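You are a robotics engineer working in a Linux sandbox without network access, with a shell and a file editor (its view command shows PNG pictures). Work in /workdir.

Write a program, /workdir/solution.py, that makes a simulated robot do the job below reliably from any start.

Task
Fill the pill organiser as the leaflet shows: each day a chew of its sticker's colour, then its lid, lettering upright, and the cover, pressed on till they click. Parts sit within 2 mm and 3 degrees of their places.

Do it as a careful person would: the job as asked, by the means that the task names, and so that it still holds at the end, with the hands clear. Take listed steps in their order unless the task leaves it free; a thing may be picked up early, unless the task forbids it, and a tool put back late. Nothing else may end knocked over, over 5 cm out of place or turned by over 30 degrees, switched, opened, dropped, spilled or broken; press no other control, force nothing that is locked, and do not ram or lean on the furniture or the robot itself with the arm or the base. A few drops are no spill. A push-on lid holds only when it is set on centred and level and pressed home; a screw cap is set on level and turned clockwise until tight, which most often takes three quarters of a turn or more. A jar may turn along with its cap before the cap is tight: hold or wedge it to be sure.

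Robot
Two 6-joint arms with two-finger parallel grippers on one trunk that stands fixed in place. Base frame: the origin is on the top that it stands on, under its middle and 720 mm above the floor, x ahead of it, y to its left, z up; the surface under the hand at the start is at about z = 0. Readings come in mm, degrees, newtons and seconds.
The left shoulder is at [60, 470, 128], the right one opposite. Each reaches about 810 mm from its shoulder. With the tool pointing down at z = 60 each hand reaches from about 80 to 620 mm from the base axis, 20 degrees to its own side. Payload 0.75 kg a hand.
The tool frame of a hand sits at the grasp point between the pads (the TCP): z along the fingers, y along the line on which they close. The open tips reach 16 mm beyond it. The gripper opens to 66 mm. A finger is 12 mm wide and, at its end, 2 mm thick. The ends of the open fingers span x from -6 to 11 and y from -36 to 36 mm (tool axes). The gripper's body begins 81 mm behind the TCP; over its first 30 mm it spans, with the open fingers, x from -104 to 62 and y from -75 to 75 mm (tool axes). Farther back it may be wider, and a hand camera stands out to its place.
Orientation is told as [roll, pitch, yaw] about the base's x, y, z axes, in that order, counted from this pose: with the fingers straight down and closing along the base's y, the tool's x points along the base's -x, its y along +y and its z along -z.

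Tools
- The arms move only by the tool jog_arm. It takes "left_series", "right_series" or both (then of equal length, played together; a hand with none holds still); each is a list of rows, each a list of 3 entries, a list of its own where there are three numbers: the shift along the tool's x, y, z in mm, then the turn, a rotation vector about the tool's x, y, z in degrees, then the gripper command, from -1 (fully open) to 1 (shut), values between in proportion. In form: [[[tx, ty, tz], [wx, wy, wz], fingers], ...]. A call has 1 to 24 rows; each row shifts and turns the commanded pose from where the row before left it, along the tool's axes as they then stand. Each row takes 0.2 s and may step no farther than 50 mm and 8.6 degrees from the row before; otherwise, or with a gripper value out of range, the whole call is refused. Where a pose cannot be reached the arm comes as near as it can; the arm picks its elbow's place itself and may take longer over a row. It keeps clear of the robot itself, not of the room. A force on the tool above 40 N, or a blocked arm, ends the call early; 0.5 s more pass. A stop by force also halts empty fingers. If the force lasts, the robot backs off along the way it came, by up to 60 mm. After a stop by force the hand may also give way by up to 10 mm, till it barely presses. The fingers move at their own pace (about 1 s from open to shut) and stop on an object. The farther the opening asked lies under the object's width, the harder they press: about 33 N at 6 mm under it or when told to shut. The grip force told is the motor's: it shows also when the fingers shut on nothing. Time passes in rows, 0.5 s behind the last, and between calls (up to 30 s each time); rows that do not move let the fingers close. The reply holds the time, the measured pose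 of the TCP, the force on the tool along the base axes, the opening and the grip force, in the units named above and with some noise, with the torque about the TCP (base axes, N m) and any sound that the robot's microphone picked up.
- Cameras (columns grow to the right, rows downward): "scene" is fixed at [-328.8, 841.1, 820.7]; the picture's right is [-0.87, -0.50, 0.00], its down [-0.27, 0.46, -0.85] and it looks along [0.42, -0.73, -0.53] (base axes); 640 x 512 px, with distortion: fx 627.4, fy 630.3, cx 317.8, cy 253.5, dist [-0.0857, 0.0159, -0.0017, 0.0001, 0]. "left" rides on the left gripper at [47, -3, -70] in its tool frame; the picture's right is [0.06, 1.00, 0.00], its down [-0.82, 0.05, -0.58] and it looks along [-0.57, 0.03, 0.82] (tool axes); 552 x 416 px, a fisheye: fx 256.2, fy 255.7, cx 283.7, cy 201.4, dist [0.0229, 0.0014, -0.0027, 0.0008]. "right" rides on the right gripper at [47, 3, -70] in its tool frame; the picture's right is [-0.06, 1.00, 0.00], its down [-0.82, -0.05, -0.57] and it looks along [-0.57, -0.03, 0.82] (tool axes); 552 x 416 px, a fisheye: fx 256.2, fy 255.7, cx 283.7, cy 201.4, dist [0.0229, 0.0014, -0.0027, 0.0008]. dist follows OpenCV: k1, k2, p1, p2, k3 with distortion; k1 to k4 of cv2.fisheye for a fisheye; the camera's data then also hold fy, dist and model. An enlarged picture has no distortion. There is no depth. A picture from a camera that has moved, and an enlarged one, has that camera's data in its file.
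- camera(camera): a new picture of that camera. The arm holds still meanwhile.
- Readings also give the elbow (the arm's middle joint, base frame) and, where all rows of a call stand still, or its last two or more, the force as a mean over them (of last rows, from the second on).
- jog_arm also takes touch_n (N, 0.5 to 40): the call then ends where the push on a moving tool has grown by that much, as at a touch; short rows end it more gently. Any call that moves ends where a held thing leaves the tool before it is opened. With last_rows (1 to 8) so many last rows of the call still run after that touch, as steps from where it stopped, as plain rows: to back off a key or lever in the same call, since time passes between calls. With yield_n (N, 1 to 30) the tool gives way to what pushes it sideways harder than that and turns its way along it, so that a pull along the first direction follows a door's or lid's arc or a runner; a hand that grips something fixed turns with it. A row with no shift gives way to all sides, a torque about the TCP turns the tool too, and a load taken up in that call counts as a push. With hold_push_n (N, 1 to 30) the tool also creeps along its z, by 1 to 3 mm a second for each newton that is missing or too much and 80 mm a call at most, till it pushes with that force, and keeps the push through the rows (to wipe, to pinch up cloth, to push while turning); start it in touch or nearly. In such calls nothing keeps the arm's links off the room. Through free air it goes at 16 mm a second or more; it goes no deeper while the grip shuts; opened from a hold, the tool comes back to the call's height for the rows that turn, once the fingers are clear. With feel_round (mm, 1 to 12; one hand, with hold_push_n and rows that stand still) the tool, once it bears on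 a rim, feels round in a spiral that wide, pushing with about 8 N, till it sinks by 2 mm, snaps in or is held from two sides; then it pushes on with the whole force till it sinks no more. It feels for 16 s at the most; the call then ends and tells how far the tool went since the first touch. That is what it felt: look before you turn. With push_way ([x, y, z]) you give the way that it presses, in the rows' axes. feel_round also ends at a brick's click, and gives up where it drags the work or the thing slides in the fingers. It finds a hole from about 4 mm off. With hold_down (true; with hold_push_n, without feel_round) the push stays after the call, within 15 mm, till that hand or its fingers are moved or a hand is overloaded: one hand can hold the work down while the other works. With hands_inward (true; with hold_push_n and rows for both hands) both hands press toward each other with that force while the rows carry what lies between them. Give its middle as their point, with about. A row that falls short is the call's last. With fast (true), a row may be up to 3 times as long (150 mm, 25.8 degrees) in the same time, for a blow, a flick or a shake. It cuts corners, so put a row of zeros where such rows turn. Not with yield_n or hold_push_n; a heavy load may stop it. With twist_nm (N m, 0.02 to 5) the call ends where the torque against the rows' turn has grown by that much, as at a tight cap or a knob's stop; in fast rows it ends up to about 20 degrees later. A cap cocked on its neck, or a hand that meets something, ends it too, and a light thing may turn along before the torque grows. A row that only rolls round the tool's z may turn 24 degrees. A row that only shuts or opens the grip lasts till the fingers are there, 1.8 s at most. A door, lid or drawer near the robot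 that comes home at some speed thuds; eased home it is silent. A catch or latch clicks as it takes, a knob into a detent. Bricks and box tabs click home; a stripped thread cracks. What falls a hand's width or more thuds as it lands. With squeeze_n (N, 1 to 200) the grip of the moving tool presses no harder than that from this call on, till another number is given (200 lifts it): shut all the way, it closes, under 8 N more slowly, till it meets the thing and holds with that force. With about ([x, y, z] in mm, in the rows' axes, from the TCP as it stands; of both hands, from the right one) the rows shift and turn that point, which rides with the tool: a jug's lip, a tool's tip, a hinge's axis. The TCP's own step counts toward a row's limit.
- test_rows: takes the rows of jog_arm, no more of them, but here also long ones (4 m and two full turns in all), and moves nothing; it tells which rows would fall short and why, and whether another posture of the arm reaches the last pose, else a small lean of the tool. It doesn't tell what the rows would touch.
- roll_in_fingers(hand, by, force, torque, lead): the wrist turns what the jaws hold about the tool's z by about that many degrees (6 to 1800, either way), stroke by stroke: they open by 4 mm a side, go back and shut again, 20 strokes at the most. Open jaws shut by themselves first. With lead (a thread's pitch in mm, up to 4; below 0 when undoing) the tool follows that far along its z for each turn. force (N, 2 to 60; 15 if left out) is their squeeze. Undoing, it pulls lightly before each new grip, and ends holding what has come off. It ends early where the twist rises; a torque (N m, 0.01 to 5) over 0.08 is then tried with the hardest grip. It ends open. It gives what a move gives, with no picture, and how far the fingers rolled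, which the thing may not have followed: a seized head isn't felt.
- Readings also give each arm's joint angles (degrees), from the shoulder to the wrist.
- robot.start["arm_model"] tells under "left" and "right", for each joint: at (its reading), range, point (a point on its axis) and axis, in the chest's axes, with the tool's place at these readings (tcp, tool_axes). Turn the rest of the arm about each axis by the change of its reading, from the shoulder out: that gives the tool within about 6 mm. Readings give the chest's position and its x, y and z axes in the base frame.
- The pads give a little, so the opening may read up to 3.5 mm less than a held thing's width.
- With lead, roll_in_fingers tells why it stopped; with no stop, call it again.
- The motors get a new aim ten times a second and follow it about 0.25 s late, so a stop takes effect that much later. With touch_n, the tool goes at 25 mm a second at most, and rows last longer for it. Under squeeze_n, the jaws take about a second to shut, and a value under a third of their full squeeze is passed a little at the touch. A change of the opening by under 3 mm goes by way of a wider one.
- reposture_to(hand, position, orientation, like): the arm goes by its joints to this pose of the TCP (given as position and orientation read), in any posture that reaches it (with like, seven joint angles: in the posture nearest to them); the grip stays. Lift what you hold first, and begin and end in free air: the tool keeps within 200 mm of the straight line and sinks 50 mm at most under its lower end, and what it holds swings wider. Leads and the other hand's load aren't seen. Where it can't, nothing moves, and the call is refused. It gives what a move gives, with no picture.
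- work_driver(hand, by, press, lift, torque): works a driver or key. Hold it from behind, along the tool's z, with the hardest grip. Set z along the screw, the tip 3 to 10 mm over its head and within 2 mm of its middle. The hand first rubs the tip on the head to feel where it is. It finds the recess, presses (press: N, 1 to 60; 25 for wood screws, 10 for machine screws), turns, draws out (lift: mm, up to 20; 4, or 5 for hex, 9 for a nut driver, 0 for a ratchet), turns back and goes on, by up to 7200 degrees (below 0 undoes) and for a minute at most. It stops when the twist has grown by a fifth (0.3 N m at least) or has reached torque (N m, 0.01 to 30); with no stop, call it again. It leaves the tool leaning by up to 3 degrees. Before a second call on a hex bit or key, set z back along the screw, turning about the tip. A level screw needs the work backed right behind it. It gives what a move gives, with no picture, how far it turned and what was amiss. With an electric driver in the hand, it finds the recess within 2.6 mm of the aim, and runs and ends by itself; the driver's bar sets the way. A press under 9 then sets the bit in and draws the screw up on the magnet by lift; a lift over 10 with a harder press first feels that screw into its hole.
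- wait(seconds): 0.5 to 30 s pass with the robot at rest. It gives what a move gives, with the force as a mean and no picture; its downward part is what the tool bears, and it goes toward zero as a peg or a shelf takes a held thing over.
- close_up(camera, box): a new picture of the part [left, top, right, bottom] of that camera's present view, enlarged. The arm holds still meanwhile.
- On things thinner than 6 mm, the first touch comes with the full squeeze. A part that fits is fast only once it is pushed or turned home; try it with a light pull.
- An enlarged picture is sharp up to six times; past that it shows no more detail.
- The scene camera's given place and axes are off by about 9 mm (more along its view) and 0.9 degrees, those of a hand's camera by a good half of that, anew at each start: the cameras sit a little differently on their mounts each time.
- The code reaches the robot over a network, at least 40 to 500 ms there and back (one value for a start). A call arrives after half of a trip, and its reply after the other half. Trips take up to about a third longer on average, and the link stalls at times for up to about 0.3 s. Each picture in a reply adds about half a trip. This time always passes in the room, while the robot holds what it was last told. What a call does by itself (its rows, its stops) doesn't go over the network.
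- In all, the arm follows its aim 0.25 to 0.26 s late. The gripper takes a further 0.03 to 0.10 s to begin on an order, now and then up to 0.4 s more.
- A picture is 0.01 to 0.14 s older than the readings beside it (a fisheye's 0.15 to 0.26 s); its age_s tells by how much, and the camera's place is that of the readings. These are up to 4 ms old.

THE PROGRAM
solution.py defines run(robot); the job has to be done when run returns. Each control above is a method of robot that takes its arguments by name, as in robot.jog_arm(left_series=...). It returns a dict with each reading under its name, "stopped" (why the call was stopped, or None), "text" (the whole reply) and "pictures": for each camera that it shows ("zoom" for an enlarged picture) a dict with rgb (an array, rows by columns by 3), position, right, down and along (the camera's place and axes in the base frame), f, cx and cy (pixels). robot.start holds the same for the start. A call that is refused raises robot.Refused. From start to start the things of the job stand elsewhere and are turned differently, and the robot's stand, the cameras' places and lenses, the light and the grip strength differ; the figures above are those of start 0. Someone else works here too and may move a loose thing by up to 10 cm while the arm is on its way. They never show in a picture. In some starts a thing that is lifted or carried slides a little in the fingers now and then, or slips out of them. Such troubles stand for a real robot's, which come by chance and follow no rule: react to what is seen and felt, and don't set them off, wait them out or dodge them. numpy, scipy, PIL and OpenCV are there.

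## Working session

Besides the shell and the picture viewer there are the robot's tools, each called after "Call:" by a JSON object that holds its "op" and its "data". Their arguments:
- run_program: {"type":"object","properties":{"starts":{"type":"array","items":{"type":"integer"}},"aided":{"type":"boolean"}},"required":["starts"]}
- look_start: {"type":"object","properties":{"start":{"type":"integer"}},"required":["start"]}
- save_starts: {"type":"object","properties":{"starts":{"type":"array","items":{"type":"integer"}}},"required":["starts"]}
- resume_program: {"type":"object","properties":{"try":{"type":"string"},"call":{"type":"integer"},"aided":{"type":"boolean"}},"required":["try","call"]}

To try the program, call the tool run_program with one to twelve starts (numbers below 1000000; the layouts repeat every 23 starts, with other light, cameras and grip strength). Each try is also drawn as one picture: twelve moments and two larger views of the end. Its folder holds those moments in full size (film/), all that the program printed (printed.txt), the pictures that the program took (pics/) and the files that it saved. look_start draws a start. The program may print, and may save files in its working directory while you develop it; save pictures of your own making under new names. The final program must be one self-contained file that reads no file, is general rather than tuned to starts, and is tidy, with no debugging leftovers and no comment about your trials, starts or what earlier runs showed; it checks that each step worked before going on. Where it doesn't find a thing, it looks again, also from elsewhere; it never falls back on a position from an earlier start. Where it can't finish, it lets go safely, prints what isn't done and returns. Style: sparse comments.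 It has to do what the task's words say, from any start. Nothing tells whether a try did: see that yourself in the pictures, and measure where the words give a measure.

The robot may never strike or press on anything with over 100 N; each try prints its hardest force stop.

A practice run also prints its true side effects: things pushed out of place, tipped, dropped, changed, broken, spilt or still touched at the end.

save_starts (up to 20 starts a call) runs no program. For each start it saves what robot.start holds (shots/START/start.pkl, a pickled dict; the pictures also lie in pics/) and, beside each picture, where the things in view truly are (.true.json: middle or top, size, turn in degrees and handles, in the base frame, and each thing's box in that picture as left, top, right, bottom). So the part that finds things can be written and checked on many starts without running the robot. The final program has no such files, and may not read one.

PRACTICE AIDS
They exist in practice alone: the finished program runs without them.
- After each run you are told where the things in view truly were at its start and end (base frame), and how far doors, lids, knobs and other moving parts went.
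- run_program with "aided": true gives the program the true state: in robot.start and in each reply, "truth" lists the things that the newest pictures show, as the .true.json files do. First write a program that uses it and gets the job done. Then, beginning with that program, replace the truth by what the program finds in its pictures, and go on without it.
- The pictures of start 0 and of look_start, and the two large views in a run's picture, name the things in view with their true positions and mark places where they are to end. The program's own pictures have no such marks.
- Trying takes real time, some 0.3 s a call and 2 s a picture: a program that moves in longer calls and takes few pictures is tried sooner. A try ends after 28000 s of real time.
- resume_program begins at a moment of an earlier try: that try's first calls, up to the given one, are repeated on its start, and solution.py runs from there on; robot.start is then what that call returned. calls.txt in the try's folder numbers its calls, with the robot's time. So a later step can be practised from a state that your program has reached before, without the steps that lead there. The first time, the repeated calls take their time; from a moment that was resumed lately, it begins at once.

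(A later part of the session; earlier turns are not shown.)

```bash
cd /workdir && cat src/35_find.py src/40_arm.py
```

```text
# ---------------------------------------------------------------- finding things

def chroma(rgb):
    """Hue as the angle and saturation as the length of a complex number."""
    r, g, b = np.moveaxis(rgb, -1, 0)
    return (r - (g + b) / 2 + 0.866j * (g - b)) / (np.max(rgb, axis=-1) + 10)


def vivid(rgb):
    """The typical colour of the more saturated half of the samples."""
    saturation = np.abs(chroma(rgb))
    return np.median(rgb[saturation >= np.median(saturation)], 0)


def dull(rgb):
    saturation = np.abs(chroma(rgb))
    return np.median(rgb[saturation <= np.median(saturation)], 0)


def hue_name(hues, rgb, within=16):
    off = {name: abs(wrap(np.angle(chroma(rgb), deg=True) - hue, 360)) for name, hue in hues.items()}
    name = min(off, key=off.get)
    return name if off[name] < within else None


def plan_grid(centre, half, pitch, z):
    """Points of a level plane; rows run along x and columns along y."""
    half = np.broadcast_to(half, 2)
    x, y = (c + np.arange(-h, h + pitch / 2, pitch) for c, h in zip(centre, half))
    return np.stack(np.broadcast_arrays(x[:, None], y[None], float(z)), -1)


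def footprint(points, place, half, margin=0.0):
    local = apply(inv(levelled(place)), points)
    return (np.abs(local[..., :2]) < np.add(half, margin)).all(-1)


def box_mean(image, weight, yaw, pitch, x, y):
    """For each place of a plan, the weighted mean over a box turned by yaw, and how much of it counted."""
    reach = int(np.hypot(np.abs(x).max(), np.abs(y).max()) / pitch + 1) * pitch
    local = apply(flat(0, 0, 0, -yaw), plan_grid((0, 0), reach, pitch, 0))
    kernel = np.prod([((high - low + pitch) / 2 - np.abs(local[..., k] - (low + high) / 2)).clip(0, pitch)
                      for k, (low, high) in enumerate((x, y))], 0).astype(np.float32)
    total, share = (cv2.filter2D(a.astype(np.float32), -1, kernel / kernel.sum(), borderType=cv2.BORDER_CONSTANT)
                    for a in (image * weight, weight))
    return total / np.maximum(share, 1e-3), share


def peaks(scores, grid, yaws, count, apart):
    found, scores = [], np.array(scores)
    for _ in range(count):
        k, i, j = np.unravel_index(scores.argmax(), scores.shape)
        found.append((scores[k, i, j], flat(*grid[i, j, :2], 0, yaws[k])))
        scores[:, np.linalg.norm(grid - grid[i, j], axis=2) < apart] = -np.inf
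    return found


def organiser_guesses(eye):
    """Places where a ladder of thin pale walls shows, both ways round."""
    grid = plan_grid(eye.place[:2, 3], 330, 2, RIM)
    rgb, seen = eye.colours(grid)
    light = np.log(rgb.min(2) + 10)
    ridge = (light - cv2.GaussianBlur(light, (0, 0), 2.5)).clip(-0.2, 0.2) * seen
    yaws, scores = np.arange(0, 180, 2) * DEG, []
    for yaw in yaws:
        x, y, _ = np.moveaxis(np.abs(apply(flat(0, 0, 0, -yaw), plan_grid((0, 0), 136, 2, 0))), -1, 0)
        walls = ((np.abs(x - 22) < 2) + 2 * (np.abs(y % PITCH - PITCH / 2) < 2)) * (x < 24) * (y < 128)
        scores.append(cv2.filter2D(ridge, -1, walls.astype(np.float32), borderType=cv2.BORDER_CONSTANT))
    return [place @ flat(0, 0, 0, half_turn) @ pose((-CELL_X, 0, 0))
            for _, place in peaks(scores, grid, yaws, 3, 20) for half_turn in (0, np.pi)]


def slide_along(eye, fit, sigma):
    """The cells look alike, so the fit is tried a cell or two further each way."""
    return max((Fit(eye, organiser_edges, fit.pose @ pose((0, k * PITCH, 0)), sigma, 8, fit.pivot) for k in range(-2, 3)),
               key=lambda other: other.score)


def first_sight(eyes):
    """A picture that shows the whole organiser, and its fit."""
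    for eye in eyes:
        fits = [Fit(eye, organiser_edges, inv(eye.place) @ guess, spread(12, 3), 8, (0, 0, 20)) for guess in organiser_guesses(eye)]
        fit = slide_along(eye, max(fits, key=lambda fit: fit.score), spread(12, 3))
        if fit.score > 330 and fit.share > 0.85:
            return eye, fit
    return None


def white_balance(eyes, organiser):
    """A camera's colour cast, from the organiser's white strip."""
    casts = []
    for eye in eyes:
        rgb, seen = eye.colours(apply(organiser, patch((-38, -21), (-125, 125), 16, 30)))
        if seen.sum() > 100:
            rgb = rgb[seen]
            casts.append(unit(np.median(rgb[rgb.min(1) >= np.percentile(rgb.min(1), 60)], 0)))
    return np.median(casts, 0) * 3 ** 0.5 if casts else np.ones(3, np.float32)


def sticker_colour(eyes, organiser, day):
    votes = dict.fromkeys(CHEW.hues, 0)
    for eye in eyes:
        rgb, seen = eye.colours(apply(organiser, sticker(day) + patch((-2.5, 2.5), (-2.5, 2.5), 0, 5)))
        if seen.all():
            votes[hue_name(CHEW.hues, vivid(rgb), 180)] += abs(chroma(vivid(rgb))) * sharpness(eye, organiser @ pose(sticker(day)))
    return max(votes, key=votes.get)


def sharpness(eye, place):
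    """How good a view the picture has of a place: 1 from 300 mm straight above."""
    ray = place[:3, 3] - eye.place[:3, 3]
    return (300 * ray[2] / (ray @ ray)) ** 2


def ground_chroma(eye):
    """The table's hue, taken from the ground below the camera."""
    rgb, seen = eye.colours(plan_grid(eye.place[:2, 3], 1.2 * eye.place[2, 3], eye.place[2, 3] / 25, 0))
    values = chroma(rgb[seen])
    near = np.abs(values[:, None] - values[None, ::5]) < 0.04
    return values[near[:, (near.sum(0) * (np.abs(values[::5]) + 0.02).clip(0, 0.12)).argmax()]].mean()


def bare(rgb, ground):
    """Whether a colour is the table's, in sun or shade."""
    tone = chroma(rgb)
    lean = np.real((tone - ground) * np.exp(-2j * np.pi / 3))
    return (lean > -0.5 * np.real(ground * np.exp(-2j * np.pi / 3))) & (np.abs(tone - ground) < 0.17)


class Part:
    def __init__(self, kind, name, place, weight=1.0):
        self.kind, self.name, self.place, self.weight = kind, name, place, weight
        self.grip = None

    def __str__(self):
        return f"{self.name} {self.kind.name}"


def bar_side(eye, place):
    """The lid's pose with its white bar on the right side, and how plain that was."""
    ends = []
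    for side in (1, -1):
        strips = apply(place, [patch((-6 * side, 6 * side), ((y - 0.7) * side, (y + 0.7) * side), LID_TOP, 4)
                               for y in np.arange(-22, -16, 0.75)])
        rgb, _ = eye.colours(strips)
        pale = (rgb.min(2) / (rgb.max(2) + 10)).mean(1)
        ends.append(pale[1:-1].max() - pale[-1])
    return place @ flat(0, 0, 0, np.pi * (ends[1] > ends[0])), abs(ends[0] - ends[1])


def spot_parts(eye):
    """The chews and lids that a wide picture shows standing on the table."""
    height = eye.place[2, 3]
    pitch = np.clip(height / 220, 0.7, 1.5)
    grid = plan_grid(eye.place[:2, 3], 1.6 * height, pitch, 12)
    rgb, seen = eye.colours(grid)
    ground = ground_chroma(eye)
    strength, table = np.abs(chroma(rgb) - ground), bare(rgb, ground)
    labels, _ = ndimage.label(ndimage.binary_opening(ndimage.binary_fill_holes(seen & (strength > 0.19))))
    found = []
    for number, box in enumerate(ndimage.find_objects(labels), 1):
        box = tuple(slice(max(s.start - int(9 / pitch), 0), s.stop + int(9 / pitch)) for s in box)
        blob = labels[box] == number
        if not 120 < blob.sum() * pitch ** 2 < 3500 or not seen[box][ndimage.binary_dilation(blob)].all():
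            continue
        away = ndimage.distance_transform_edt(~blob) * pitch
        ring = (away > 3) & (away < 9) & seen[box]
        core = blob & (strength[box] > 0.5 * np.percentile(strength[box][blob], 80))
        (x, y), size, angle = cv2.minAreaRect(grid[box][core][:, :2].astype(np.float32))
        slant = np.hypot(*((x, y) - eye.place[:2, 3])) / height
        for kind in (CHEW, LID):
            excess = np.sort(size) - 2 * kind.half
            name = hue_name(kind.hues, vivid(rgb[box][core]))
            solid = ndimage.binary_fill_holes(core).sum() * pitch ** 2 > 0.55 * np.prod(size)
            if name and solid and ((excess > -6) & (excess < 5 + 11 * slant)).all() and table[box][ring].mean() > 0.35:
                place = flat(x, y, 0, (angle + 90 * (size[0] > size[1])) * DEG)
                place[:2, 3] += (place[:2, 3] - eye.place[:2, 3]) / height * (3 if kind is CHEW else 1)
                if kind is LID:
                    place = bar_side(eye, place)[0]
                found.append(Part(kind, name, place, table[box][ring].mean() * sharpness(eye, place)))
    return found


def spot_cover(eyes, taken):
    """The place where the table looks hazy over the cover's size, if there is one."""
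    grid = plan_grid((300, 0), (400, 700), 4, COVER_TOP - 3)
    total, weight = np.zeros(grid.shape[:2]), np.zeros(grid.shape[:2])
    for eye in eyes:
        rgb, seen = eye.colours(grid)
        tone = chroma(rgb) - ground_chroma(eye)
        near = seen * (np.abs(tone) < 0.2) * (eye.place[2, 3] / np.linalg.norm(grid - eye.place[:3, 3], axis=2)) ** 4
        total += near * np.real(tone * np.exp(-1j * 265 * DEG)).clip(-0.1, 0.1)
        weight += near
    counted = (weight > 0.1) & ~footprint(grid, taken, (47, 139), 8)
    haze, yaws, scores = total / (weight + 1e-6), np.arange(0, 180, 3) * DEG, []
    for yaw in yaws:
        steps = []
        for side in (1, -1):
            for inner, outer in [((sorted((6 * side, 24 * side)), y), (sorted((34 * side, 46 * side)), y))
                                 for y in ((-125, 0), (0, 125))] + [
                                (((-22, 22), sorted((100 * side, 126 * side))), ((-22, 22), sorted((139 * side, 160 * side))))]:
                (within, a), (beyond, b) = (box_mean(haze, counted, yaw, 4, *box) for box in (inner, outer))
                steps.append((within - beyond) * (3 * np.minimum(a, b)).clip(0, 1))
        scores.append(np.mean(steps, 0) + 2 * np.min(steps, 0))
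    return [Part(COVER, "clear", place @ flat(0, 0, 0, np.pi / 2), 5 * score)
            for score, place in peaks(scores, grid, yaws, 1, 60) if score > 0.03]


# ---------------------------------------------------------------- arms

JOINTS = [0, 1, 3, 4, 5, 6]
FRICTION = np.array([0.15, 0.65, 0.3, 0.17, 0.18, 0.22]) * DEG
JUDDER = np.array([0.04, 0.1, 0.12, 0.08, 0.1, 0.12]) * DEG
# What is learnt of an arm: joint offsets, sag of four joints, errors of the camera's mount and of the foot.
ARM_DOUBT = np.r_[np.array([1.2, 1.2, 1.5, 2, 2, 2]) * DEG, [0.002, 0.003, 0.01, 0.01],
                  spread(0.2, 0.4), spread(1.5, 0.15)]


class Arm:
    def __init__(self, robot, side):
        self.robot, self.side = robot, side
        start = robot.start
        model, chest = start["arm_model"][side], pose(start["chest position"], square_up(start["chest axes"]))
        self.zero = np.radians(model["at"])[JOINTS]
        self.limits = np.radians(model["range"])[JOINTS]
        self.points = apply(chest, model["point"])[JOINTS]
        self.axes = unit(np.array(model["axis"])[JOINTS] @ chest[:3, :3].T)
        self.tool = chest @ pose(model["tcp"], square_up(model["tool_axes"]))
        self.shoulder = self.points[1]
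        self.errors = np.zeros(len(ARM_DOUBT))
        self.lag, self.friction = np.zeros(6), FRICTION
        self.opening, self.white = 66.0, np.ones(3, np.float32)
        self.read(start)
        self.lens = Eye(start["pictures"][side])
        self.mount = inv(self.chain(self.q)[0]) @ self.lens.place

    def find_fingers(self):
        """Corrects the camera's mount by where it sees the fingers."""
        fits = [Fit(self.lens, lambda _: finger_edges(self.gap), inv(self.mount) @ pose((0, 0, z)), spread(5, 0.2), 9, TIP)
                for z in (-8, 0, 8)]
        self.mount = inv(max(fits, key=lambda fit: fit.share).pose)
        eye = self.look(apply(self.hand, [(4, -45, 16), (4, 45, 16), (4, 0, -10)]))
        fit = Fit(eye, lambda _: finger_edges(self.gap), inv(self.mount), spread(2, 0.2), 2, TIP, blockers=eye.blockers[:0])
        if fit.share > 0.7:
            self.mount = inv(fit.pose)

    def chain(self, q):
        """The tool's pose for these joint angles, and each joint's axis and place."""
        R, t, axes, points = np.eye(3), np.zeros(3), [], []
        for axis, point, angle in zip(self.axes, self.points, q - self.zero):
            axes.append(R @ axis)
            points.append(R @ point + t)
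            r = turn(axis * angle)
            t, R = t + R @ (point - r @ point), R @ r
        return pose(t, R) @ self.tool, np.array(axes), np.array(points)

    def true(self, q, errors=None):
        """Where the hand really is when the joints read q."""
        errors = self.errors if errors is None else errors
        T, axes, points = self.chain(q)
        weights = [(2, 6, points[1:3].mean(0)), (3, 8, points[2:5:2].mean(0)), (5, 10, (points[4] + T[:3, 3]) / 2)]
        load = np.zeros(6)
        for joints, newtons, at in weights:
            arm = at - points[:joints]
            load[:joints] += newtons / 1000 * (arm[:, 0] * axes[:joints, 1] - arm[:, 1] * axes[:joints, 0])
        return step(errors[16:]) @ self.chain(q + errors[:6] + np.r_[0, errors[6:10], 0] * load)[0]

    def jacobian(self, q, point):
        _, axes, points = self.chain(q)
        return np.vstack([np.cross(axes, point - points).T, axes.T])

    def solve(self, target, q, model=None):
        """Joint readings near q that put the hand at the target, or None."""
        q = np.array(q)
        for _ in range(25):
            T = (model or self.true)(q)
            miss = np.r_[target[:3, 3] - T[:3, 3], unstep(target @ inv(T))[3:]]
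            if np.abs(miss * [1, 1, 1, 200, 200, 200]).max() < 0.02:
                return q
            change = np.linalg.solve(self.jacobian(q, T[:3, 3]) + 1e-9 * np.eye(6), miss)
            q += change * min(1, 0.35 / np.abs(change).max())
            q[2] = max(q[2], 0.01)
        return None

    def posture(self, target, elbow=12 * DEG):
        """The elbow-up posture for a pose, or None where it is out of reach."""
        wrist = apply(target, (0, 0, -200)) - self.shoulder
        if np.linalg.norm(wrist) > 625:
            return None
        bend = 2 * np.arccos(min(np.linalg.norm(wrist) / 606, 0.97))
        rise = np.arctan2(wrist[2], np.hypot(*wrist[:2]))
        swing = np.arctan2(wrist[1], wrist[0]) * np.sign(self.axes[0, 2])
        q = np.array([swing, 79 * DEG - rise - bend / 2, bend, 0, np.pi / 2 + rise - bend / 2, 0])
        rest = inv(self.chain(q)[0]) @ target
        q[5] = heading(rest) * np.sign(self.axes[5] @ self.tool[:3, 2])
        q = self.solve(target, q)
        if q is None:
            return None
        q[5] = wrap(q[5])
        inside = (q > self.limits[:, 0] + 4 * DEG).all() and (q < self.limits[:, 1] - 4 * DEG).all()
        return q if inside and q[2] > elbow and abs(q[3]) < 80 * DEG else None

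    def read(self, reply):
        name = self.side + "_"
        told = pose(reply[name + "position"],
                    Rotation.from_euler("xyz", reply[name + "orientation"], degrees=True).as_matrix() @ DOWN)
        self.q = self.refined(told, np.radians(reply[name + "joint angles"])[JOINTS])
        self.gap, self.clicked = reply[name + "finger_gap"], "snap" in str(reply.get("heard"))

    def refined(self, told, q):
        """Joint angles made finer by the told pose, which has more digits."""
        T = self.chain(q)[0]
        weight = 1 / spread(0.07, 0.04)
        J = self.jacobian(q, T[:3, 3]) * weight[:, None]
        miss = np.r_[told[:3, 3] - T[:3, 3], unstep(told @ inv(T))[3:]] * weight
        return q + np.linalg.solve(J.T @ J + np.eye(6) / (0.3 * DEG) ** 2, J.T @ miss)

    @property
    def hand(self):
        return self.true(self.q)

    def camera(self, q=None, errors=None):
        errors = self.errors if errors is None else errors
        slant = pose(TIP) @ step(errors[10:16]) @ pose(-TIP)
        return self.true(self.q if q is None else q, errors) @ slant @ self.mount

    def rows(self, commands):
        poses = [self.chain(q)[0] for q in [self.q + self.lag] + commands]
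        steps = [unstep(inv(a) @ b) for a, b in zip(poses, poses[1:])]
        return [[v[:3].tolist(), np.degrees(v[3:]).tolist(), 1 - self.opening / 33] for v in steps]

    def jog(self, rows, **options):
        reply = self.robot.jog_arm(**{self.side + "_series": rows}, **options)
        self.read(reply)
        return reply

    def follow(self, path, **options):
        """Plays joint angles; each joint is led by its friction in the way it goes."""
        for first in range(0, len(path), 24):
            start, last, lead, commands = self.q, self.q, self.lag, []
            for q in path[first:first + 24]:
                going = np.abs(q - last) > 0.015 * DEG
                lead, last = np.where(going, np.sign(q - last) * self.friction, lead), np.where(going, q, last)
                commands.append(last + lead)
            flipped = (lead * self.lag < -0.8 * self.friction ** 2) & (np.abs(last - start) < 2 * DEG)
            reply = self.jog(self.rows(commands), **options)
            if reply["stopped"]:
                self.lag = np.zeros(6)
                return reply
            short = np.clip((last - self.q) * np.sign(lead), -0.3 * DEG, 0.3 * DEG)
            slid = (self.q - start) * np.sign(lead) > 0.1 * DEG
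            lag = commands[-1] - self.q
            if len(path) == 1:
                self.friction = np.clip(self.friction + 0.15 * short * flipped, 0.4 * FRICTION, 1.6 * FRICTION)
            self.lag = np.where(slid, np.sign(lead) * self.friction, np.clip(lag, -self.friction, self.friction))
        return reply

    def straight(self, q, target, stride):
        start = self.true(q)
        swing = unstep(inv(start) @ target)[3:]
        count = int(max(np.linalg.norm(target[:3, 3] - start[:3, 3]) / stride, np.linalg.norm(swing) / (6 * DEG))) + 1
        path = []
        for share in np.arange(1, count + 1) / count:
            q = self.solve(pose(start[:3, 3] + share * (target[:3, 3] - start[:3, 3]),
                                start[:3, :3] @ turn(swing * share)), q)
            if q is None:
                raise Trouble(f"the {self.side} arm does not reach")
            path.append(q)
        return path

    def sweep(self, q, goal):
        """A way by the joints, in strides that the rows allow."""
        poses = [self.chain(q + (goal - q) * s)[0] for s in np.linspace(0, 1, 9)]
        steps = np.array([unstep(inv(a) @ b) for a, b in zip(poses, poses[1:])])
        count = int(8 * max(np.linalg.norm(steps[:, :3], axis=1).max() / 36,
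                            np.linalg.norm(steps[:, 3:], axis=1).max() / (7.2 * DEG))) + 1
        return [q + (goal - q) * k / count for k in range(1, count + 1)]

    def run(self, path, ease=True):
        if ease:
            before = path[-2] if len(path) > 1 else self.q
            path = path[:-1] + [before + (path[-1] - before) * share for share in (0.6, 0.87, 0.97, 1)]
        reply = self.follow(path)
        if reply["stopped"]:
            raise Trouble(f"the {self.side} arm was stopped: {reply['stopped']}")

    def move(self, target, stride=20):
        self.run(self.straight(self.q, target, stride))

    def route(self, q, target, height):
        """Up to the tips' travelling height, across, and down to the target."""
        goal = self.posture(target, 4 * DEG)
        if goal is None:
            raise Trouble(f"the {self.side} arm does not reach")
        start, end = self.ascent(q, height), self.ascent(goal, height)
        return start[1:] + [self.ascent(q, height)[-1] for q in self.sweep(start[-1], end[-1])], end[-2::-1]

    def ascent(self, q, height):
        """Rises; at full stretch the hand also draws in toward the shoulder."""
        path = [q]
        while (lack := height - apply(T := self.true(path[-1]), TIP)[2]) > 1:
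            inward = unit(np.r_[(self.shoulder - T[:3, 3])[:2], 0])
            for pull in (0, 6, 12, 20):
                q = self.solve(pose(inward * pull + (0, 0, min(lack, 24))) @ T, path[-1])
                if q is not None and q[2] > min(14 * DEG, path[-1][2] - DEG) and abs(q[2] - path[-1][2]) < 15 * DEG:
                    break
            else:
                break
            path.append(q)
        return path

    def travel(self, target, height, descend=True):
        across, down = self.route(self.q, target, height)
        self.run(across + down * descend)

    def rise(self, height):
        if path := self.ascent(self.q, height)[1:]:
            self.run(path)

    def passes(self, path):
        """Whether the robot keeps clear of itself along the way."""
        rows = self.rows(path[::-(len(path) // 24 + 1)][::-1])
        return "short" not in self.robot.test_rows(**{self.side + "_series": rows})["text"]

    def settle(self, target, point=TIP, within=0.7, slack=(0.5, 15, 25), tries=10):
        """Nudges the fewest joints that bring the point of the hand to its place in the target pose.

        slack weighs an error in height, a radian of tilt and a radian of yaw against a mm sideways.
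        """
        weight = np.r_[1, 1, slack[0], slack[1], slack[1], slack[2]]
        for k in range(tries + 1):
            hand = self.hand
            at = apply(hand, point)
            miss = np.r_[apply(target, point) - at, unstep(target @ inv(hand))[3:]] * weight
            if np.linalg.norm(miss) < within or k == tries:
                return np.linalg.norm(miss)
            J, choices = self.jacobian(self.q, at) * weight[:, None], []
            for used in list(itertools.product((0, 1), repeat=6))[1:]:
                part = J * used
                change = np.linalg.solve(part.T @ part + 3 ** 2 * np.eye(6), part.T @ miss)
                judder = JUDDER * np.where(change * self.lag > 0, 0.7, 1.2) * np.linalg.norm(part, axis=0)
                choices.append((np.sum((miss - J @ change) ** 2) + np.sum(judder ** 2), change))
            change = min(choices, key=lambda choice: choice[0])[1]
            reach = np.abs(J @ change / weight * [1, 1, 1, 250, 250, 250]).max()
            self.run([self.q + change * min(0.9, 15 / reach)], False)

    def fingers(self, opening, squeeze=None):
        self.opening = float(np.clip(opening, 0, 66))
        options = {} if squeeze is None else {"squeeze_n": squeeze}
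        return self.jog(self.rows([self.q + self.lag] * 2), **options)

    def press(self, force, **options):
        """Pushes straight down."""
        down = -self.hand[2, :3]
        self.jog(self.rows([self.q + self.lag] * 3), hold_push_n=force, push_way=down.tolist(), **options)
        self.lag = np.zeros(6)

    def look(self, points=None):
        """A picture from the hand's camera, enlarged to the given points if there are any."""
        if points is None:
            eye = Eye(self.robot.camera(camera=self.side)["pictures"][self.side])
        else:
            at = self.lens.project(apply(inv(self.camera()), points))
            low, high = np.maximum(at.min(0), (60, 0)), np.minimum(at.max(0), self.lens.size - (60, 0))
            half = np.clip((high - low).max() / 2, 45, 150)
            middle = np.clip((low + high) / 2, half, self.lens.size - half)
            box = [int(v) for v in np.r_[middle - half, middle + half]]
            eye = Eye(self.robot.close_up(camera=self.side, box=box)["pictures"]["zoom"])
        eye.rgb /= self.white
        eye.arm, eye.q, eye.place = self, self.q, self.camera()
        eye.blockers = carried(inv(eye.place) @ self.hand, finger_solids(self.gap), 0.7)
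        return eye
```

```bash
cd /workdir && cat src/50_world.py src/55_table.py
```

```text
# ---------------------------------------------------------------- self-calibration

class Reckoning:
    """Learns both arms' errors and the organiser's place from things seen standing on the table."""

    def __init__(self, arms, organiser):
        self.arms, self.sightings = arms, []
        self.first = np.r_[np.zeros(2 * len(ARM_DOUBT)), organiser[:2, 3], heading(organiser)]
        self.prior = np.diag(1 / np.r_[ARM_DOUBT, ARM_DOUBT, 40, 40, 10 * DEG] ** 2)
        self.state, self.info, self.pull = self.first, self.prior, np.zeros(len(self.first))
        self.solve()

    def own(self, arm):
        return self.arms.index(arm) * len(ARM_DOUBT) + np.arange(len(ARM_DOUBT))

    def solve(self):
        self.cov = np.linalg.inv(self.info)
        self.state = self.first + self.cov @ self.pull
        self.organiser = flat(*self.state[-3:-1], 0, self.state[-1])
        for arm in self.arms:
            arm.errors = self.state[self.own(arm)]

    def linear(self, arm, q, seen, pivot, loose):
        """How far the sighting is off its place, and how that changes with the state."""
        def miss(state):
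            found = arm.camera(q, state[self.own(arm)]) @ seen
            place = flat(*found[:2, 3], 0, heading(found)) if loose else flat(*state[-3:-1], 0, state[-1])
            return unstep(pose(-pivot) @ inv(place) @ found @ pose(pivot))
        now, slope = miss(self.state), np.zeros((6, len(self.state)))
        for k in [*self.own(arm), -3, -2, -1]:
            slope[:, k] = (miss(self.state + 1e-5 * np.eye(len(self.state))[k]) - now) / 1e-5
        return now, slope

    def learn(self, arm, q, fit, loose=False):
        noise = 2.5 * np.linalg.inv(fit.info + np.diag(1 / spread(50, 50) ** 2)) + np.diag(spread(0.6, 0.18) ** 2)
        sighting = (arm, q, fit.pose, fit.pivot, loose), noise
        if self.add(*sighting, gate=5):
            self.sightings.append(sighting)
            self.solve()
            return True
        return False

    def add(self, sighting, noise, gate=np.inf):
        rows = slice(2, 5) if sighting[-1] else slice(0, 6)
        miss, slope = (a[rows] for a in self.linear(*sighting))
        noise = noise[rows, rows]
        if miss @ np.linalg.solve(noise + slope @ self.cov @ slope.T, miss) > gate ** 2 * len(miss):
            return False
        weighted = np.linalg.solve(noise, slope).T
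        self.info = self.info + weighted @ slope
        self.pull = self.pull + weighted @ (slope @ (self.state - self.first) - miss)
        return True

    def rework(self):
        self.info, self.pull = self.prior, 0 * self.pull
        for sighting in self.sightings:
            self.add(*sighting)
        self.solve()

    def doubt(self, arm, q, place, pivot, loose=False):
        """The spread to expect of a thing's pose in the camera."""
        _, slope = self.linear(arm, q, inv(arm.camera(q)) @ place, np.array(pivot, float), loose)
        return np.sqrt(np.diag(slope @ self.cov @ slope.T) + spread(1.0, 0.3) ** 2)


# ---------------------------------------------------------------- the table

class Table:
    """The loose parts, and the room that pictures have shown to be empty."""

    def __init__(self, reckoning):
        self.reckoning, self.parts, self.views = reckoning, [], []

    @property
    def built(self):
        tall = block(-16, 40, -132, 132, 0, SHOULDER + COVER_TOP)
        return carried(self.reckoning.organiser, np.vstack([ORGANISER[:1], tall]))

    def note(self, eye):
        ground = ground_chroma(eye)
        self.views.append((eye, ground))
        for part in [part for part in self.parts if part.kind is not COVER]:
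            rgb, seen = eye.colours(apply(part.place, patch((-12, 12), (-12, 12), 10)))
            if seen.all() and bare(rgb, ground).mean() > 0.9 and sharpness(eye, part.place) > 0.3 * part.weight:
                self.parts.remove(part)
        for spot in spot_parts(eye):
            if not hidden(apply(spot.place, [spot.kind.pivot]), eye.place[:3, 3], self.built)[0]:
                self.merge(spot)

    def merge(self, spot):
        for part in self.parts:
            if np.linalg.norm((part.place - spot.place)[:2, 3]) < (200 if spot.kind is part.kind is COVER else 19):
                if spot.weight > 0.7 * part.weight:
                    part.kind, part.name, part.weight = spot.kind, spot.name, spot.weight
                    part.place = min(spot.kind.alike(spot.place), key=lambda place: apart(place, part.place)[1])
                return
        self.parts.append(spot)

    def forget(self, part):
        self.parts = [other for other in self.parts if other is not part]

    def candidates(self, kind, name):
        found = [part for part in self.parts if part.kind is kind and part.name == name]
        best = max([part.weight for part in found], default=0)
        return [part for part in found if part.weight >= min(0.3, best)]

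    def risk(self, points, without):
        """For each set of points, how near it comes to things and how much of it is in unseen room."""
        solids = np.vstack([self.built] + [carried(part.place, part.kind.solid) for part in self.parts if part is not without])
        every = points.reshape(-1, 3)
        gaps = (every @ solids[..., :3].transpose(0, 2, 1) - solids[:, None, :, 3]).max(2).min(0)
        gaps = np.minimum(gaps, every[:, 2]).reshape(points.shape[:2]).min(1)
        empty = np.zeros(points.shape[:2], bool)
        for eye, ground in self.views:
            rgb, seen = eye.colours(points)
            empty |= seen & bare(rgb, ground)
        return (6 - gaps).clip(0) ** 2 / 5 + 15 * (1 - empty.mean(1))

    def free_spots(self, part):
        """Clear places that both arms reach, the roomiest first."""
        spots = plan_grid((220, 0), (140, 160), 20, 0).reshape(-1, 3)
        cost = sum(self.risk(spots[:, None] + patch((-size, size), (-size, size), 6, 7), part)
                   for size in part.kind.half.max() + np.array([12, 24, 40]))
        cost += np.linalg.norm(spots - (180, -20, 0), axis=1) / 80
        return spots[np.argsort(cost)[:6]]
```

```bash
cd /workdir && cat src/60_job.py; cat tmp/mk.sh tmp/dev.py tmp/trace.py
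```

```text
# ---------------------------------------------------------------- the job

# Where a hand looks from: x, y, z, yaw, pitch.
OUTLOOKS = {"right": [(330, -100, 200, 0, 10), (400, -200, 250, 90, 10), (300, -120, 150, 160, 0), (200, -130, 250, 90, 15),
                      (150, -330, 270, 90, 10), (440, -400, 270, 0, 10), (250, -470, 270, 0, 10)],
            "left": [(290, 20, 190, -10, 10), (370, 120, 240, -90, 10), (270, 10, 150, -160, 0), (170, 130, 260, -90, 15),
                     (200, 330, 270, -90, 10), (400, 280, 270, -20, 10)]}
SHIFTS = [(0, 0, 0, 0, 0), (-40, 40, 30, 35, 5), (30, 20, -20, -35, -5)]
TRAVEL, HOVER, RELEASE = 72, 65, 22.5


def outlook(x, y, z, yaw, pitch):
    return flat(x, y, z, yaw * DEG) @ pose(axes=turn((0, pitch * DEG, 0)) @ DOWN)


def strain(arm, hand):
    """How awkward a pose is for the arm."""
    q, above = arm.posture(hand), arm.posture(raised(hand, 15), 6 * DEG)
    if q is None or above is None:
        return np.inf
    return max(0, 40 - q[2] / DEG) ** 2 / 300 + max(0, abs(q[5]) / DEG - 150) / 10


class Job:
    def __init__(self, robot):
        self.robot, self.arms = robot, [Arm(robot, side) for side in OUTLOOKS]
        self.arm, self.out = self.arms[0], set(self.arms)
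        self.reckoning = self.table = self.held = None
        self.colours, self.lids_on, self.refused = [], [], set()
        self.steps = [(CHEW, day) for day in range(7)] + [(LID, day) for day in range(7)] + [(COVER, 3)]

    @property
    def organiser(self):
        return self.reckoning.organiser

    def park(self, arm):
        arm.travel(outlook(300, 0.9 * arm.shoulder[1], 250, 0, 0), 130)
        self.out.discard(arm)

    def use(self, arm):
        for other in self.out - {arm}:
            self.park(other)
        self.arm, self.out = arm, {arm}

    # ------------------------------------------------------------ looking round

    def tour(self, shift=(0, 0, 0, 0, 0)):
        eyes = []
        for arm in self.arms:
            self.use(arm)
            for view in OUTLOOKS[arm.side]:
                target = outlook(*(view + np.multiply(shift, (1, np.sign(arm.shoulder[1]), 1, 1, 1))))
                if arm.posture(target) is not None:
                    arm.travel(target, 130)
                    eyes.append(arm.look())
        return eyes

    def survey(self):
        for arm in self.arms:
            arm.find_fingers()
        eyes = []
        for shift in SHIFTS:
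            eyes += self.tour(shift)
            if found := first_sight(eyes):
                break
        else:
            raise Trouble("the organiser was not found")
        eye, fit = found
        self.reckoning = Reckoning(self.arms, eye.place @ fit.pose)
        self.table = Table(self.reckoning)
        eyes.sort(key=lambda other: (other is not eye, other.arm is not eye.arm))
        near = [eye for eye in eyes if self.sight_organiser(eye)]
        self.reckoning.rework()
        for eye in eyes:
            eye.place = eye.arm.camera(eye.q)
            eye.blockers = np.vstack([eye.blockers, carried(inv(eye.place) @ self.organiser, ORGANISER, -0.5)])
        for arm in self.arms:
            arm.white = white_balance([eye for eye in near if eye.arm is arm], self.organiser)
        for eye in eyes:
            eye.rgb /= eye.arm.white
        self.colours = [sticker_colour(near, self.organiser, day) for day in range(7)]
        self.take_stock(eyes)

    def take_stock(self, eyes):
        for eye in eyes:
            self.table.note(eye)
        for cover in spot_cover(eyes, self.organiser):
            self.table.merge(cover)

    def sight_organiser(self, eye, guess=None, blockers=()):
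        """The organiser's pose as this picture shows it, or None."""
        arm, pivot = eye.arm, np.array([0, 0, 20.0])
        doubt = self.reckoning.doubt(arm, eye.q, self.organiser, pivot)
        seen = inv(arm.camera(eye.q)) @ (self.organiser if guess is None else guess)
        lids = [carried(seen @ LID.seat(day), LID.solid, 1) for day in self.lids_on]
        options = {"pivot": pivot, "blockers": np.vstack([eye.blockers, *blockers, *lids])}
        fit = Fit(eye, organiser_edges, seen, 2 * doubt, min(30, 3 * np.linalg.norm(doubt[:2])), **options)
        if doubt[1] > 6:
            fit = slide_along(eye, fit, 2 * doubt)
        if fit.share < 0.55 or fit.count < 60:
            return None
        if guess is None and not self.reckoning.learn(arm, eye.q, fit):
            return None
        eye.place = arm.camera(eye.q)
        return fit

    def measure(self, eye, part, place, sigma, reach, blockers=None):
        """Fits the part's outline, starting from where it is thought to be."""
        kind, (x, y) = part.kind, part.kind.half
        inside, seen = eye.colours(apply(place, patch((-0.8 * x, 0.8 * x), (-0.75 * y, 0.75 * y), kind.top, 15)))
        ring = apply(place, frame(-x - 12, x + 12, -y - 12, y + 12, kind.top / 2, 2)[:, :3])
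        outside, around = eye.colours(ring)
        if seen.sum() < 20 or around.sum() < 8:
            raise Trouble(f"the {part} is out of view")
        inside, outside = inside[seen], outside[around]
        tint = eye.haze(inside, outside) if kind is COVER else eye.tint(vivid(inside), dull(outside))
        return Fit(eye, kind.edges, inv(eye.place) @ place, sigma, reach, kind.pivot, tint, blockers)

    # ------------------------------------------------------------ planning

    def holds(self, part, places, lean, opening):
        """For each way of holding the part, the best of these places for it and what that costs."""
        kind, found = part.kind, []
        for hold in itertools.product(self.arms, (0, 180)[:1 + (kind.turns == 1)], (0, 8, -8, 15, -15, 22, -22, 30, -30)):
            arm, yaw, tilt = hold
            for place in places if abs(tilt) <= lean else ():
                hand = place @ kind.grasp(yaw, tilt)
                if (cost := strain(arm, hand)) < np.inf and self.mark(arm, hand) not in self.refused:
                    found.append((hold, place, cost + abs(tilt) / 25, apply(hand, hand_points(opening)) if opening else None))
        risks = self.table.risk(np.array([way[3] for way in found]), part) if opening and found else np.zeros(len(found))
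        ways = [(hold, (cost + risk, place)) for (hold, place, cost, _), risk in zip(found, risks)]
        return dict(sorted(ways, key=lambda way: -way[1][0]))

    @staticmethod
    def mark(arm, hand):
        return arm.side, *np.round(hand[:3, 3] / 5), *np.round(hand[:3, 0] * 10)

    def plan(self, parts, seat):
        """The part, its hold, and its poses where it lies and where it goes: its seat or a resting place."""
        kind = parts[0].kind
        gives = self.holds(parts[0], kind.alike(seat)[::max(1, kind.turns // 2)], kind.lean, 0)
        takes = {part: self.holds(part, kind.alike(part.place), 30, kind.opening) for part in parts}
        direct = [(cost + gives[hold][0] - part.place[1, 3] / 300, part, hold, place, gives[hold][1])
                  for part in parts for hold, (cost, place) in takes[part].items() if hold in gives]
        best = min(direct, key=lambda way: way[0], default=(np.inf,))
        easiest = min([(cost, k) for k, part in enumerate(parts) for cost, _ in takes[part].values()], default=None)
        if easiest is None or not gives:
            raise Trouble(f"the {parts[0]} is out of reach")
        if best[0] > easiest[0] + 4:
            part = parts[easiest[1]]
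            best = min(best, self.relay(part, takes[part], gives), key=lambda way: way[0])
        if best[0] == np.inf:
            raise Trouble(f"the {parts[0]} cannot be brought within reach")
        return best[1:]

    def relay(self, part, takes, gives):
        """A place to put the part down, from which it can be taken to its seat."""
        takes, gives = (sorted(ways.items(), key=lambda way: way[1][0])[:4] for ways in (takes, gives))
        best = (np.inf,)
        for rank, spot in enumerate(self.table.free_spots(part)):
            for yaw in np.arange(0, 360, 45) * DEG:
                rest = flat(*spot, yaw)
                there, onward = ([cost + strain(hold[0], rest @ part.kind.grasp(*hold[1:])) for hold, (cost, _) in ways]
                                 for ways in (takes, gives))
                hold, (_, place) = takes[np.argmin(there)]
                if (cost := 3 + rank / 5 + min(there) + min(onward)) < best[0]:
                    best = cost, part, hold, place, rest
        return best

    def clear_ways(self, arm, hands):
        """Tries the ways to these poses without moving, and marks the first that fails."""
        q = arm.q
        for hand in hands:
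            across, down = arm.route(q, hand, TRAVEL)
            q = (across + down)[-1]
            if not arm.passes(across + down):
                self.refused.add(self.mark(arm, hand))
                return False
        return True

    # ------------------------------------------------------------ handling

    def locate(self, part, sigma, reach):
        arm, kind = self.arm, part.kind
        eye = arm.look(None if kind is COVER else apply(part.place, corners(kind.half, kind.top, 16)))
        fit = self.measure(eye, part, part.place, sigma, reach)
        if fit.share < 0.55:
            raise Trouble(f"the {part} is not where it was")
        self.reckoning.learn(arm, eye.q, fit, loose=True)
        found = arm.camera() @ fit.pose
        part.place = pose(apply(found, kind.pivot), levelled(found)[:3, :3]) @ pose(-kind.pivot)

    def pick(self, part, grasp):
        """Grips the part; False where it has turned out to lie elsewhere."""
        arm, kind, planned = self.arm, part.kind, part.place
        arm.opening = kind.opening
        arm.travel(planned @ grasp, TRAVEL, descend=False)
        part.weight = min(part.weight, 0.3)
        self.table.note(arm.look())
        if kind is not COVER and part.weight <= 0.3:
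            self.table.forget(part)
        if part not in self.table.parts or part.kind is not kind or np.greater(apart(part.place, planned), (10, 20 * DEG)).any():
            return False
        self.locate(part, spread((6, 6, 3), (1, 1, 6)), 9)
        arm.travel(raised(part.place @ grasp, kind.depth + 6), HOVER)
        self.locate(part, spread((3, 3, 1.5), (0.6, 0.6, 3)), 4)
        arm.settle(raised(part.place @ grasp, kind.depth + 4), within=1.5)
        arm.move(raised(part.place @ grasp, 1))
        arm.settle(part.place @ grasp, within=0.7)
        hand = arm.hand
        arm.fingers(0, kind.squeeze)
        if not self.gripping(part):
            raise Trouble(f"the {part} was missed")
        x, _, z, _, pitch, _ = unstep(grasp @ inv(hand) @ part.place)
        part.grip, self.held = inv(grasp) @ step([x, 0, z, 0, pitch, 0]), part
        self.table.forget(part)
        return True

    def gripping(self, part):
        return self.arm.opening == 0 and -4.5 < self.arm.gap - part.kind.width < 2.5

    def carry(self, place, above):
        arm, part = self.arm, self.held
        arm.travel(raised(place, above) @ inv(part.grip), TRAVEL)
        if not self.gripping(part):
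            raise Trouble(f"the {part} slipped out")

    def feel_grip(self, eye, blockers=None):
        """Sees how the part lies in the fingers."""
        arm, part = self.arm, self.held
        fit = self.measure(eye, part, arm.hand @ part.grip, spread((2, 0.8, 2), (1, 3, 1)), 4, blockers)
        if fit.share < 0.45 or not self.gripping(part):
            raise Trouble(f"the {part} has shifted in the fingers")
        return inv(arm.hand) @ arm.camera() @ fit.pose

    def sight(self, seat, organiser=None, free=True):
        """Compares the held part with the organiser in one picture; gives the organiser's pose."""
        arm, part = self.arm, self.held
        kind, near = part.kind, self.organiser if organiser is None else organiser
        view = np.vstack([apply(arm.hand @ part.grip, corners(kind.half, kind.top, 5)),
                          apply(near @ pose((0, seat[1, 3], 17)), corners((42, 54), 18))])
        eye = arm.look(None if kind is COVER else view)
        if free and kind is not COVER:
            part.grip = self.feel_grip(eye)
        held = [] if kind is COVER else [carried(inv(eye.place) @ arm.hand @ part.grip, kind.solid, 1)]
        fit = self.sight_organiser(eye, organiser, held)
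        if fit is None:
            raise Trouble("the organiser is not seen well enough")
        return eye.place @ fit.pose

    def steer(self, place, above, within):
        grip = self.held.grip
        slack = (0.5, 40, 90) if self.held.kind is COVER else (0.4, 10, 25)
        return self.arm.settle(raised(place, above) @ inv(grip), grip[:3, 3], within, slack, 14)

    def let_go(self, opening):
        arm = self.arm
        arm.fingers(opening)
        self.held = None
        hand = arm.hand
        arm.follow(arm.straight(arm.q, raised(hand, 14), 3))
        arm.rise(HOVER)

    def put_down(self, place):
        arm, part = self.arm, self.held
        self.carry(place, 8)
        part.grip = self.feel_grip(arm.look(apply(arm.hand @ part.grip, corners(part.kind.half, part.kind.top, 16))))
        self.steer(place, 0.3, 1.0)
        part.place, part.weight = flat(*(arm.hand @ part.grip)[:2, 3], 0, heading(arm.hand @ part.grip)), 1.0
        self.table.parts.append(part)
        self.let_go(part.kind.opening)

    def seat_chew(self, seat):
        arm, part = self.arm, self.held
        self.carry(self.organiser @ seat, RIM - FLOOR + 7)
        organiser = self.sight(seat)
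        above = max(0.5, RELEASE - apply(seat @ inv(part.grip), TIP)[2])
        arm.move(raised(organiser @ seat, above + 2) @ inv(part.grip), 7)
        organiser = self.sight(seat, organiser, free=False)
        self.steer(organiser @ seat, above, 0.7)
        self.let_go(arm.gap + 3.3)

    def snap_on(self, seat, clearance, force):
        arm, part = self.arm, self.held
        if part.kind is COVER:
            arm.move(raised(arm.hand, 12))
            part.grip = self.feel_grip(arm.look())
        self.carry(self.organiser @ seat, clearance + 7)
        organiser = None
        for _ in range(3):
            organiser = self.sight(seat, organiser)
            arm.move(raised(organiser @ seat, clearance + 2.5) @ inv(part.grip), 8)
            if part.kind is COVER:
                organiser = self.sight(seat, organiser)
            self.steer(organiser @ seat, clearance + 2, 0.9)
            arm.follow(arm.straight(arm.q, raised(organiser @ seat, 1.5) @ inv(part.grip), 3))
            if not arm.clicked:
                arm.press(force, feel_round=3)
            if arm.clicked:
                return self.let_go(part.kind.opening)
            arm.move(raised(organiser @ seat, clearance + 7) @ inv(part.grip), 8)
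        raise Trouble(f"the {part} did not click")

    def inspect(self, part, seat, day):
        """How far the part sits from its seat."""
        arm, kind = self.arm, part.kind
        eye = arm.look(apply(self.organiser @ pose((0, seat[1, 3], 17)), corners((42, 54), 18)))
        found = self.sight_organiser(eye, self.organiser)
        if found is None or kind is COVER:
            return None
        walls = [carried(found.pose, cell_walls(day), 0.3)] if kind is CHEW else []
        fit = self.measure(eye, part, eye.place @ found.pose @ seat, spread((3, 3, 0.7), (0.5, 0.5, 6)), 5,
                           np.vstack([eye.blockers, *walls]))
        return inv(found.pose @ seat) @ fit.pose if fit.share > 0.45 else None

    # ------------------------------------------------------------ the steps

    def find(self, kind, name):
        for shift in SHIFTS:
            if parts := self.table.candidates(kind, name):
                return parts
            self.take_stock(self.tour(shift))
        raise Trouble(f"no {name} {kind.name} was found")

    def fill(self, kind, day):
        """One try at a step; True once the part is in its place."""
        name = {CHEW: self.colours[day], LID: DAYS[day], COVER: "clear"}[kind]
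        part, (arm, yaw, tilt), part.place, goal = self.plan(self.find(kind, name), self.organiser @ kind.seat(day))
        grasp, seat = kind.grasp(yaw, tilt), inv(self.organiser) @ goal
        self.use(arm)
        if not self.clear_ways(arm, [part.place @ grasp, goal @ grasp]) or not self.pick(part, grasp):
            return False
        if goal[2, 3] == 0:
            self.put_down(goal)
            return False
        if kind is CHEW:
            self.seat_chew(seat)
        elif kind is LID:
            self.snap_on(seat, PLUG, 15)
            self.lids_on.append(day)
        else:
            self.snap_on(seat, RIM - PLUG + LID_TOP - SHOULDER, 20)
        self.inspect(part, seat, day)
        return True

    def recover(self):
        arm, part = self.arm, self.held
        if part and self.gripping(part):
            spot = self.table.free_spots(part)[0]
            self.put_down(flat(*spot, heading(arm.hand @ part.grip)))
        else:
            self.let_go(max(arm.gap + 4, arm.opening))
            self.table.note(arm.look())

    def work(self):
        self.survey()
        while self.steps:
            for _ in range(12):
                try:
                    if self.fill(*self.steps[0]):
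                        break
                except Trouble as trouble:
                    print(trouble)
                    self.recover()
            else:
                raise Trouble("too many tries")
            self.steps.pop(0)


def run(robot):
    job = Job(robot)
    try:
        job.work()
    except (Trouble, robot.Refused) as trouble:
        print("Stopped:", trouble)
    for arm in list(job.out):
        job.park(arm)
#!/bin/bash
# usage: mk.sh experiment.py  -> solution.py
cd /workdir; for f in src/*.py; do cat $f; done > solution.py; cat tmp/dev.py "$@" >> solution.py; python3 -m py_compile solution.py
import pickle,time,traceback
np.set_printoptions(precision=1,suppress=True,linewidth=200)
def draw(eye,fits,text='',z=1):
    im=eye.rgb*min(3,200/max(np.percentile(eye.rgb,98),1))
    im=np.ascontiguousarray(cv2.resize(im.clip(0,255).astype(np.uint8),None,fx=z,fy=z,interpolation=cv2.INTER_CUBIC))
    for f in fits:
        if not f.count: continue
        at=(eye.project(apply(f.pose,f.edges[:,:3]))+.5)*z-.5
        for p,a in zip(at,f.agree): cv2.circle(im,(int(p[0]*16),int(p[1]*16)),14,(0,255,0) if a else (255,0,0),-1,cv2.LINE_AA,4)
    cv2.putText(im,text,(4,16),0,.5,(255,255,0),1,cv2.LINE_AA)
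    return im
def vec(T): return unstep(T)/np.r_[1,1,1,DEG,DEG,DEG]
class Rec:
    def __init__(s,robot):
        s.r=robot; s.start=robot.start; s.log=[('start',{},robot.start)]; s.Refused=robot.Refused; s.hook=None
    def __getattr__(s,n):
        def f(**k):
            t=time.time()
            r=getattr(s.r,n)(**k); r['_dt']=time.time()-t; s.log.append((n,k,r))
            if s.hook: s.hook(n,k,r)
            return r
        return f
    def save(s): pickle.dump(s.log,open('log.pkl','wb'))
# development wrapper: writes trace.txt and overlays, prints little
_run=run; TR=[]; EYES=[]; JOB=[]; STOP_AFTER=None
def tr(*a): TR.append(f'[{len(JOB[0].robot.log)-1 if JOB else 0}] '+' '.join(str(x) for x in a))
_print=print
def print(*a): tr('PRINT',*a); _print(f'[{len(JOB[0].robot.log)-1}]',*a)
_Fi=Fit.__init__
def _fi(s,eye,shape,guess,*a,**k):
    _Fi(s,eye,shape,guess,*a,**k); s.guess=guess; eye.__dict__.setdefault('fits',{})[getattr(shape,'__name__','')]=s
Fit.__init__=_fi
_look=Arm.look
def _lk(s,*a):
    e=_look(s,*a); e.n=len(s.robot.log)-1; EYES.append(e); return e
Arm.look=_lk
def wrapm(cls,name,after):
    f=getattr(cls,name)
    def g(s,*a,**k):
        r=f(s,*a,**k); after(s,r,*a,**k); return r
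    setattr(cls,name,g)
def truths(job,key):
    for n,k,r in job.robot.log[::-1]:
        if r.get('truth') and n in('camera','close_up'): return [t for t in r['truth'] if key in t['name']]
    return []
def ftxt(f): return 'none' if f is None else f'{f.share:.2f} {f.count} {vec(pose(-f.pivot)@inv(f.guess)@f.pose@pose(f.pivot))}'
wrapm(Job,'measure',lambda s,r,eye,part,*a,**k:tr('  measure',part,ftxt(r)))
wrapm(Job,'sight_organiser',lambda s,r,eye,*a,**k:tr('  org',r is not None,ftxt(r or eye.fits['organiser_edges'])))
wrapm(Job,'sight',lambda s,r,seat,*a,**k:tr('  on seat',vec(inv(r@seat)@s.arm.hand@s.held.grip)))
wrapm(Arm,'settle',lambda s,r,*a,**k:tr('  settle',round(r,2)))
wrapm(Job,'plan',lambda s,r,*a:tr('PLAN',r[0],r[1][0].side,r[1][1:],vec(r[2])[[0,1,5]],'->',vec(r[3])[[0,1,2,5]]))
wrapm(Job,'clear_ways',lambda s,r,*a:r or tr('  REFUSED',s.robot.log[-1][2]['text'][:200]))
wrapm(Job,'pick',lambda s,r,part,g:tr('  pick',r,part,s.arm.gap,vec(g@part.grip) if r else vec(part.place)))
wrapm(Job,'survey',lambda s,r:tr('SURVEY',vec(s.organiser),s.colours,[(str(p),*[int(v) for v in p.place[:2,3]],round(float(p.weight),2)) for p in s.table.parts]))
RES=[]
_fg=Arm.fingers
def _fing(s,*a,**k):
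    h=s.hand; r=_fg(s,*a,**k); tr('  fingers',round(s.opening,1),'gap',s.gap,'moved',vec(pose(-TIP)@inv(h)@s.hand@pose(TIP)),'elbow',int(s.q[2]/DEG)); return r
Arm.fingers=_fing
_rec=Job.recover; NREC=[0]; MAXREC=3
def _recover(s):
    NREC[0]+=1
    if NREC[0]>MAXREC: raise KeyboardInterrupt('too many troubles')
    _rec(s)
Job.recover=_recover
_tour=Job.tour; NT=[0]
def _tr(s,*a):
    NT[0]+=1; tr('TOUR',NT[0])
    if NT[0]>3: raise KeyboardInterrupt('too many tours')
    return _tour(s,*a)
Job.tour=_tr
def _insp(s,r,part,seat,day):
    o=truths(s,'pill org'); t=''
    if o:
        O=flat(*o[0]['centre'][:2],0,(o[0]['yaw']+90)*DEG); c=apply(O@seat,(0,0,0))
        ts=sorted(truths(s,part.kind.name),key=lambda t:np.hypot(*(t['centre'][:2]-c[:2])))
        if ts: t=f"truth {np.array(ts[0]['centre'])-[*c[:2],0]} yaw {wrap(ts[0]['yaw']-o[0]['yaw'],90):.0f} tilt {ts[0].get('tilt')}"
    tr('DONE',part,day,None if r is None else vec(r),t); RES.append(f"{part.kind.name[0]}{day}:"+('?' if r is None else f"{np.hypot(*r[:2,3]):.1f}/{abs(heading(r))/DEG:.1f}"))
    if STOP_AFTER==(part.kind.name,day): raise Trouble('stop') from None
wrapm(Job,'inspect',_insp)
_ji=Job.__init__
def _jinit(s,r): _ji(s,r); JOB.append(s); SETUP(s)
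Job.__init__=_jinit
def SETUP(job): pass
def run(robot):
    R=Rec(robot)
    def hook(n,k,r):
        if r.get('stopped') or r.get('heard'): tr('  EVENT',r.get('heard'),str(r.get('stopped'))[:110])
    R.hook=hook; t0=time.time()
    try: _run(R)
    except BaseException: _print(traceback.format_exc()[-900:])
    finally:
        _print(' '.join(RES),'calls',len(R.log),'clock',[r['clock'] for _,_,r in R.log if 'clock' in r][-1],'real',int(time.time()-t0))
        open('trace.txt','w').write('\n'.join(TR)+'\n')
        for e in EYES: cv2.imwrite(f'o{e.n:04d}.jpg',draw(e,getattr(e,'fits',{}).values(),str(e.n))[...,::-1])
        R.save()
```

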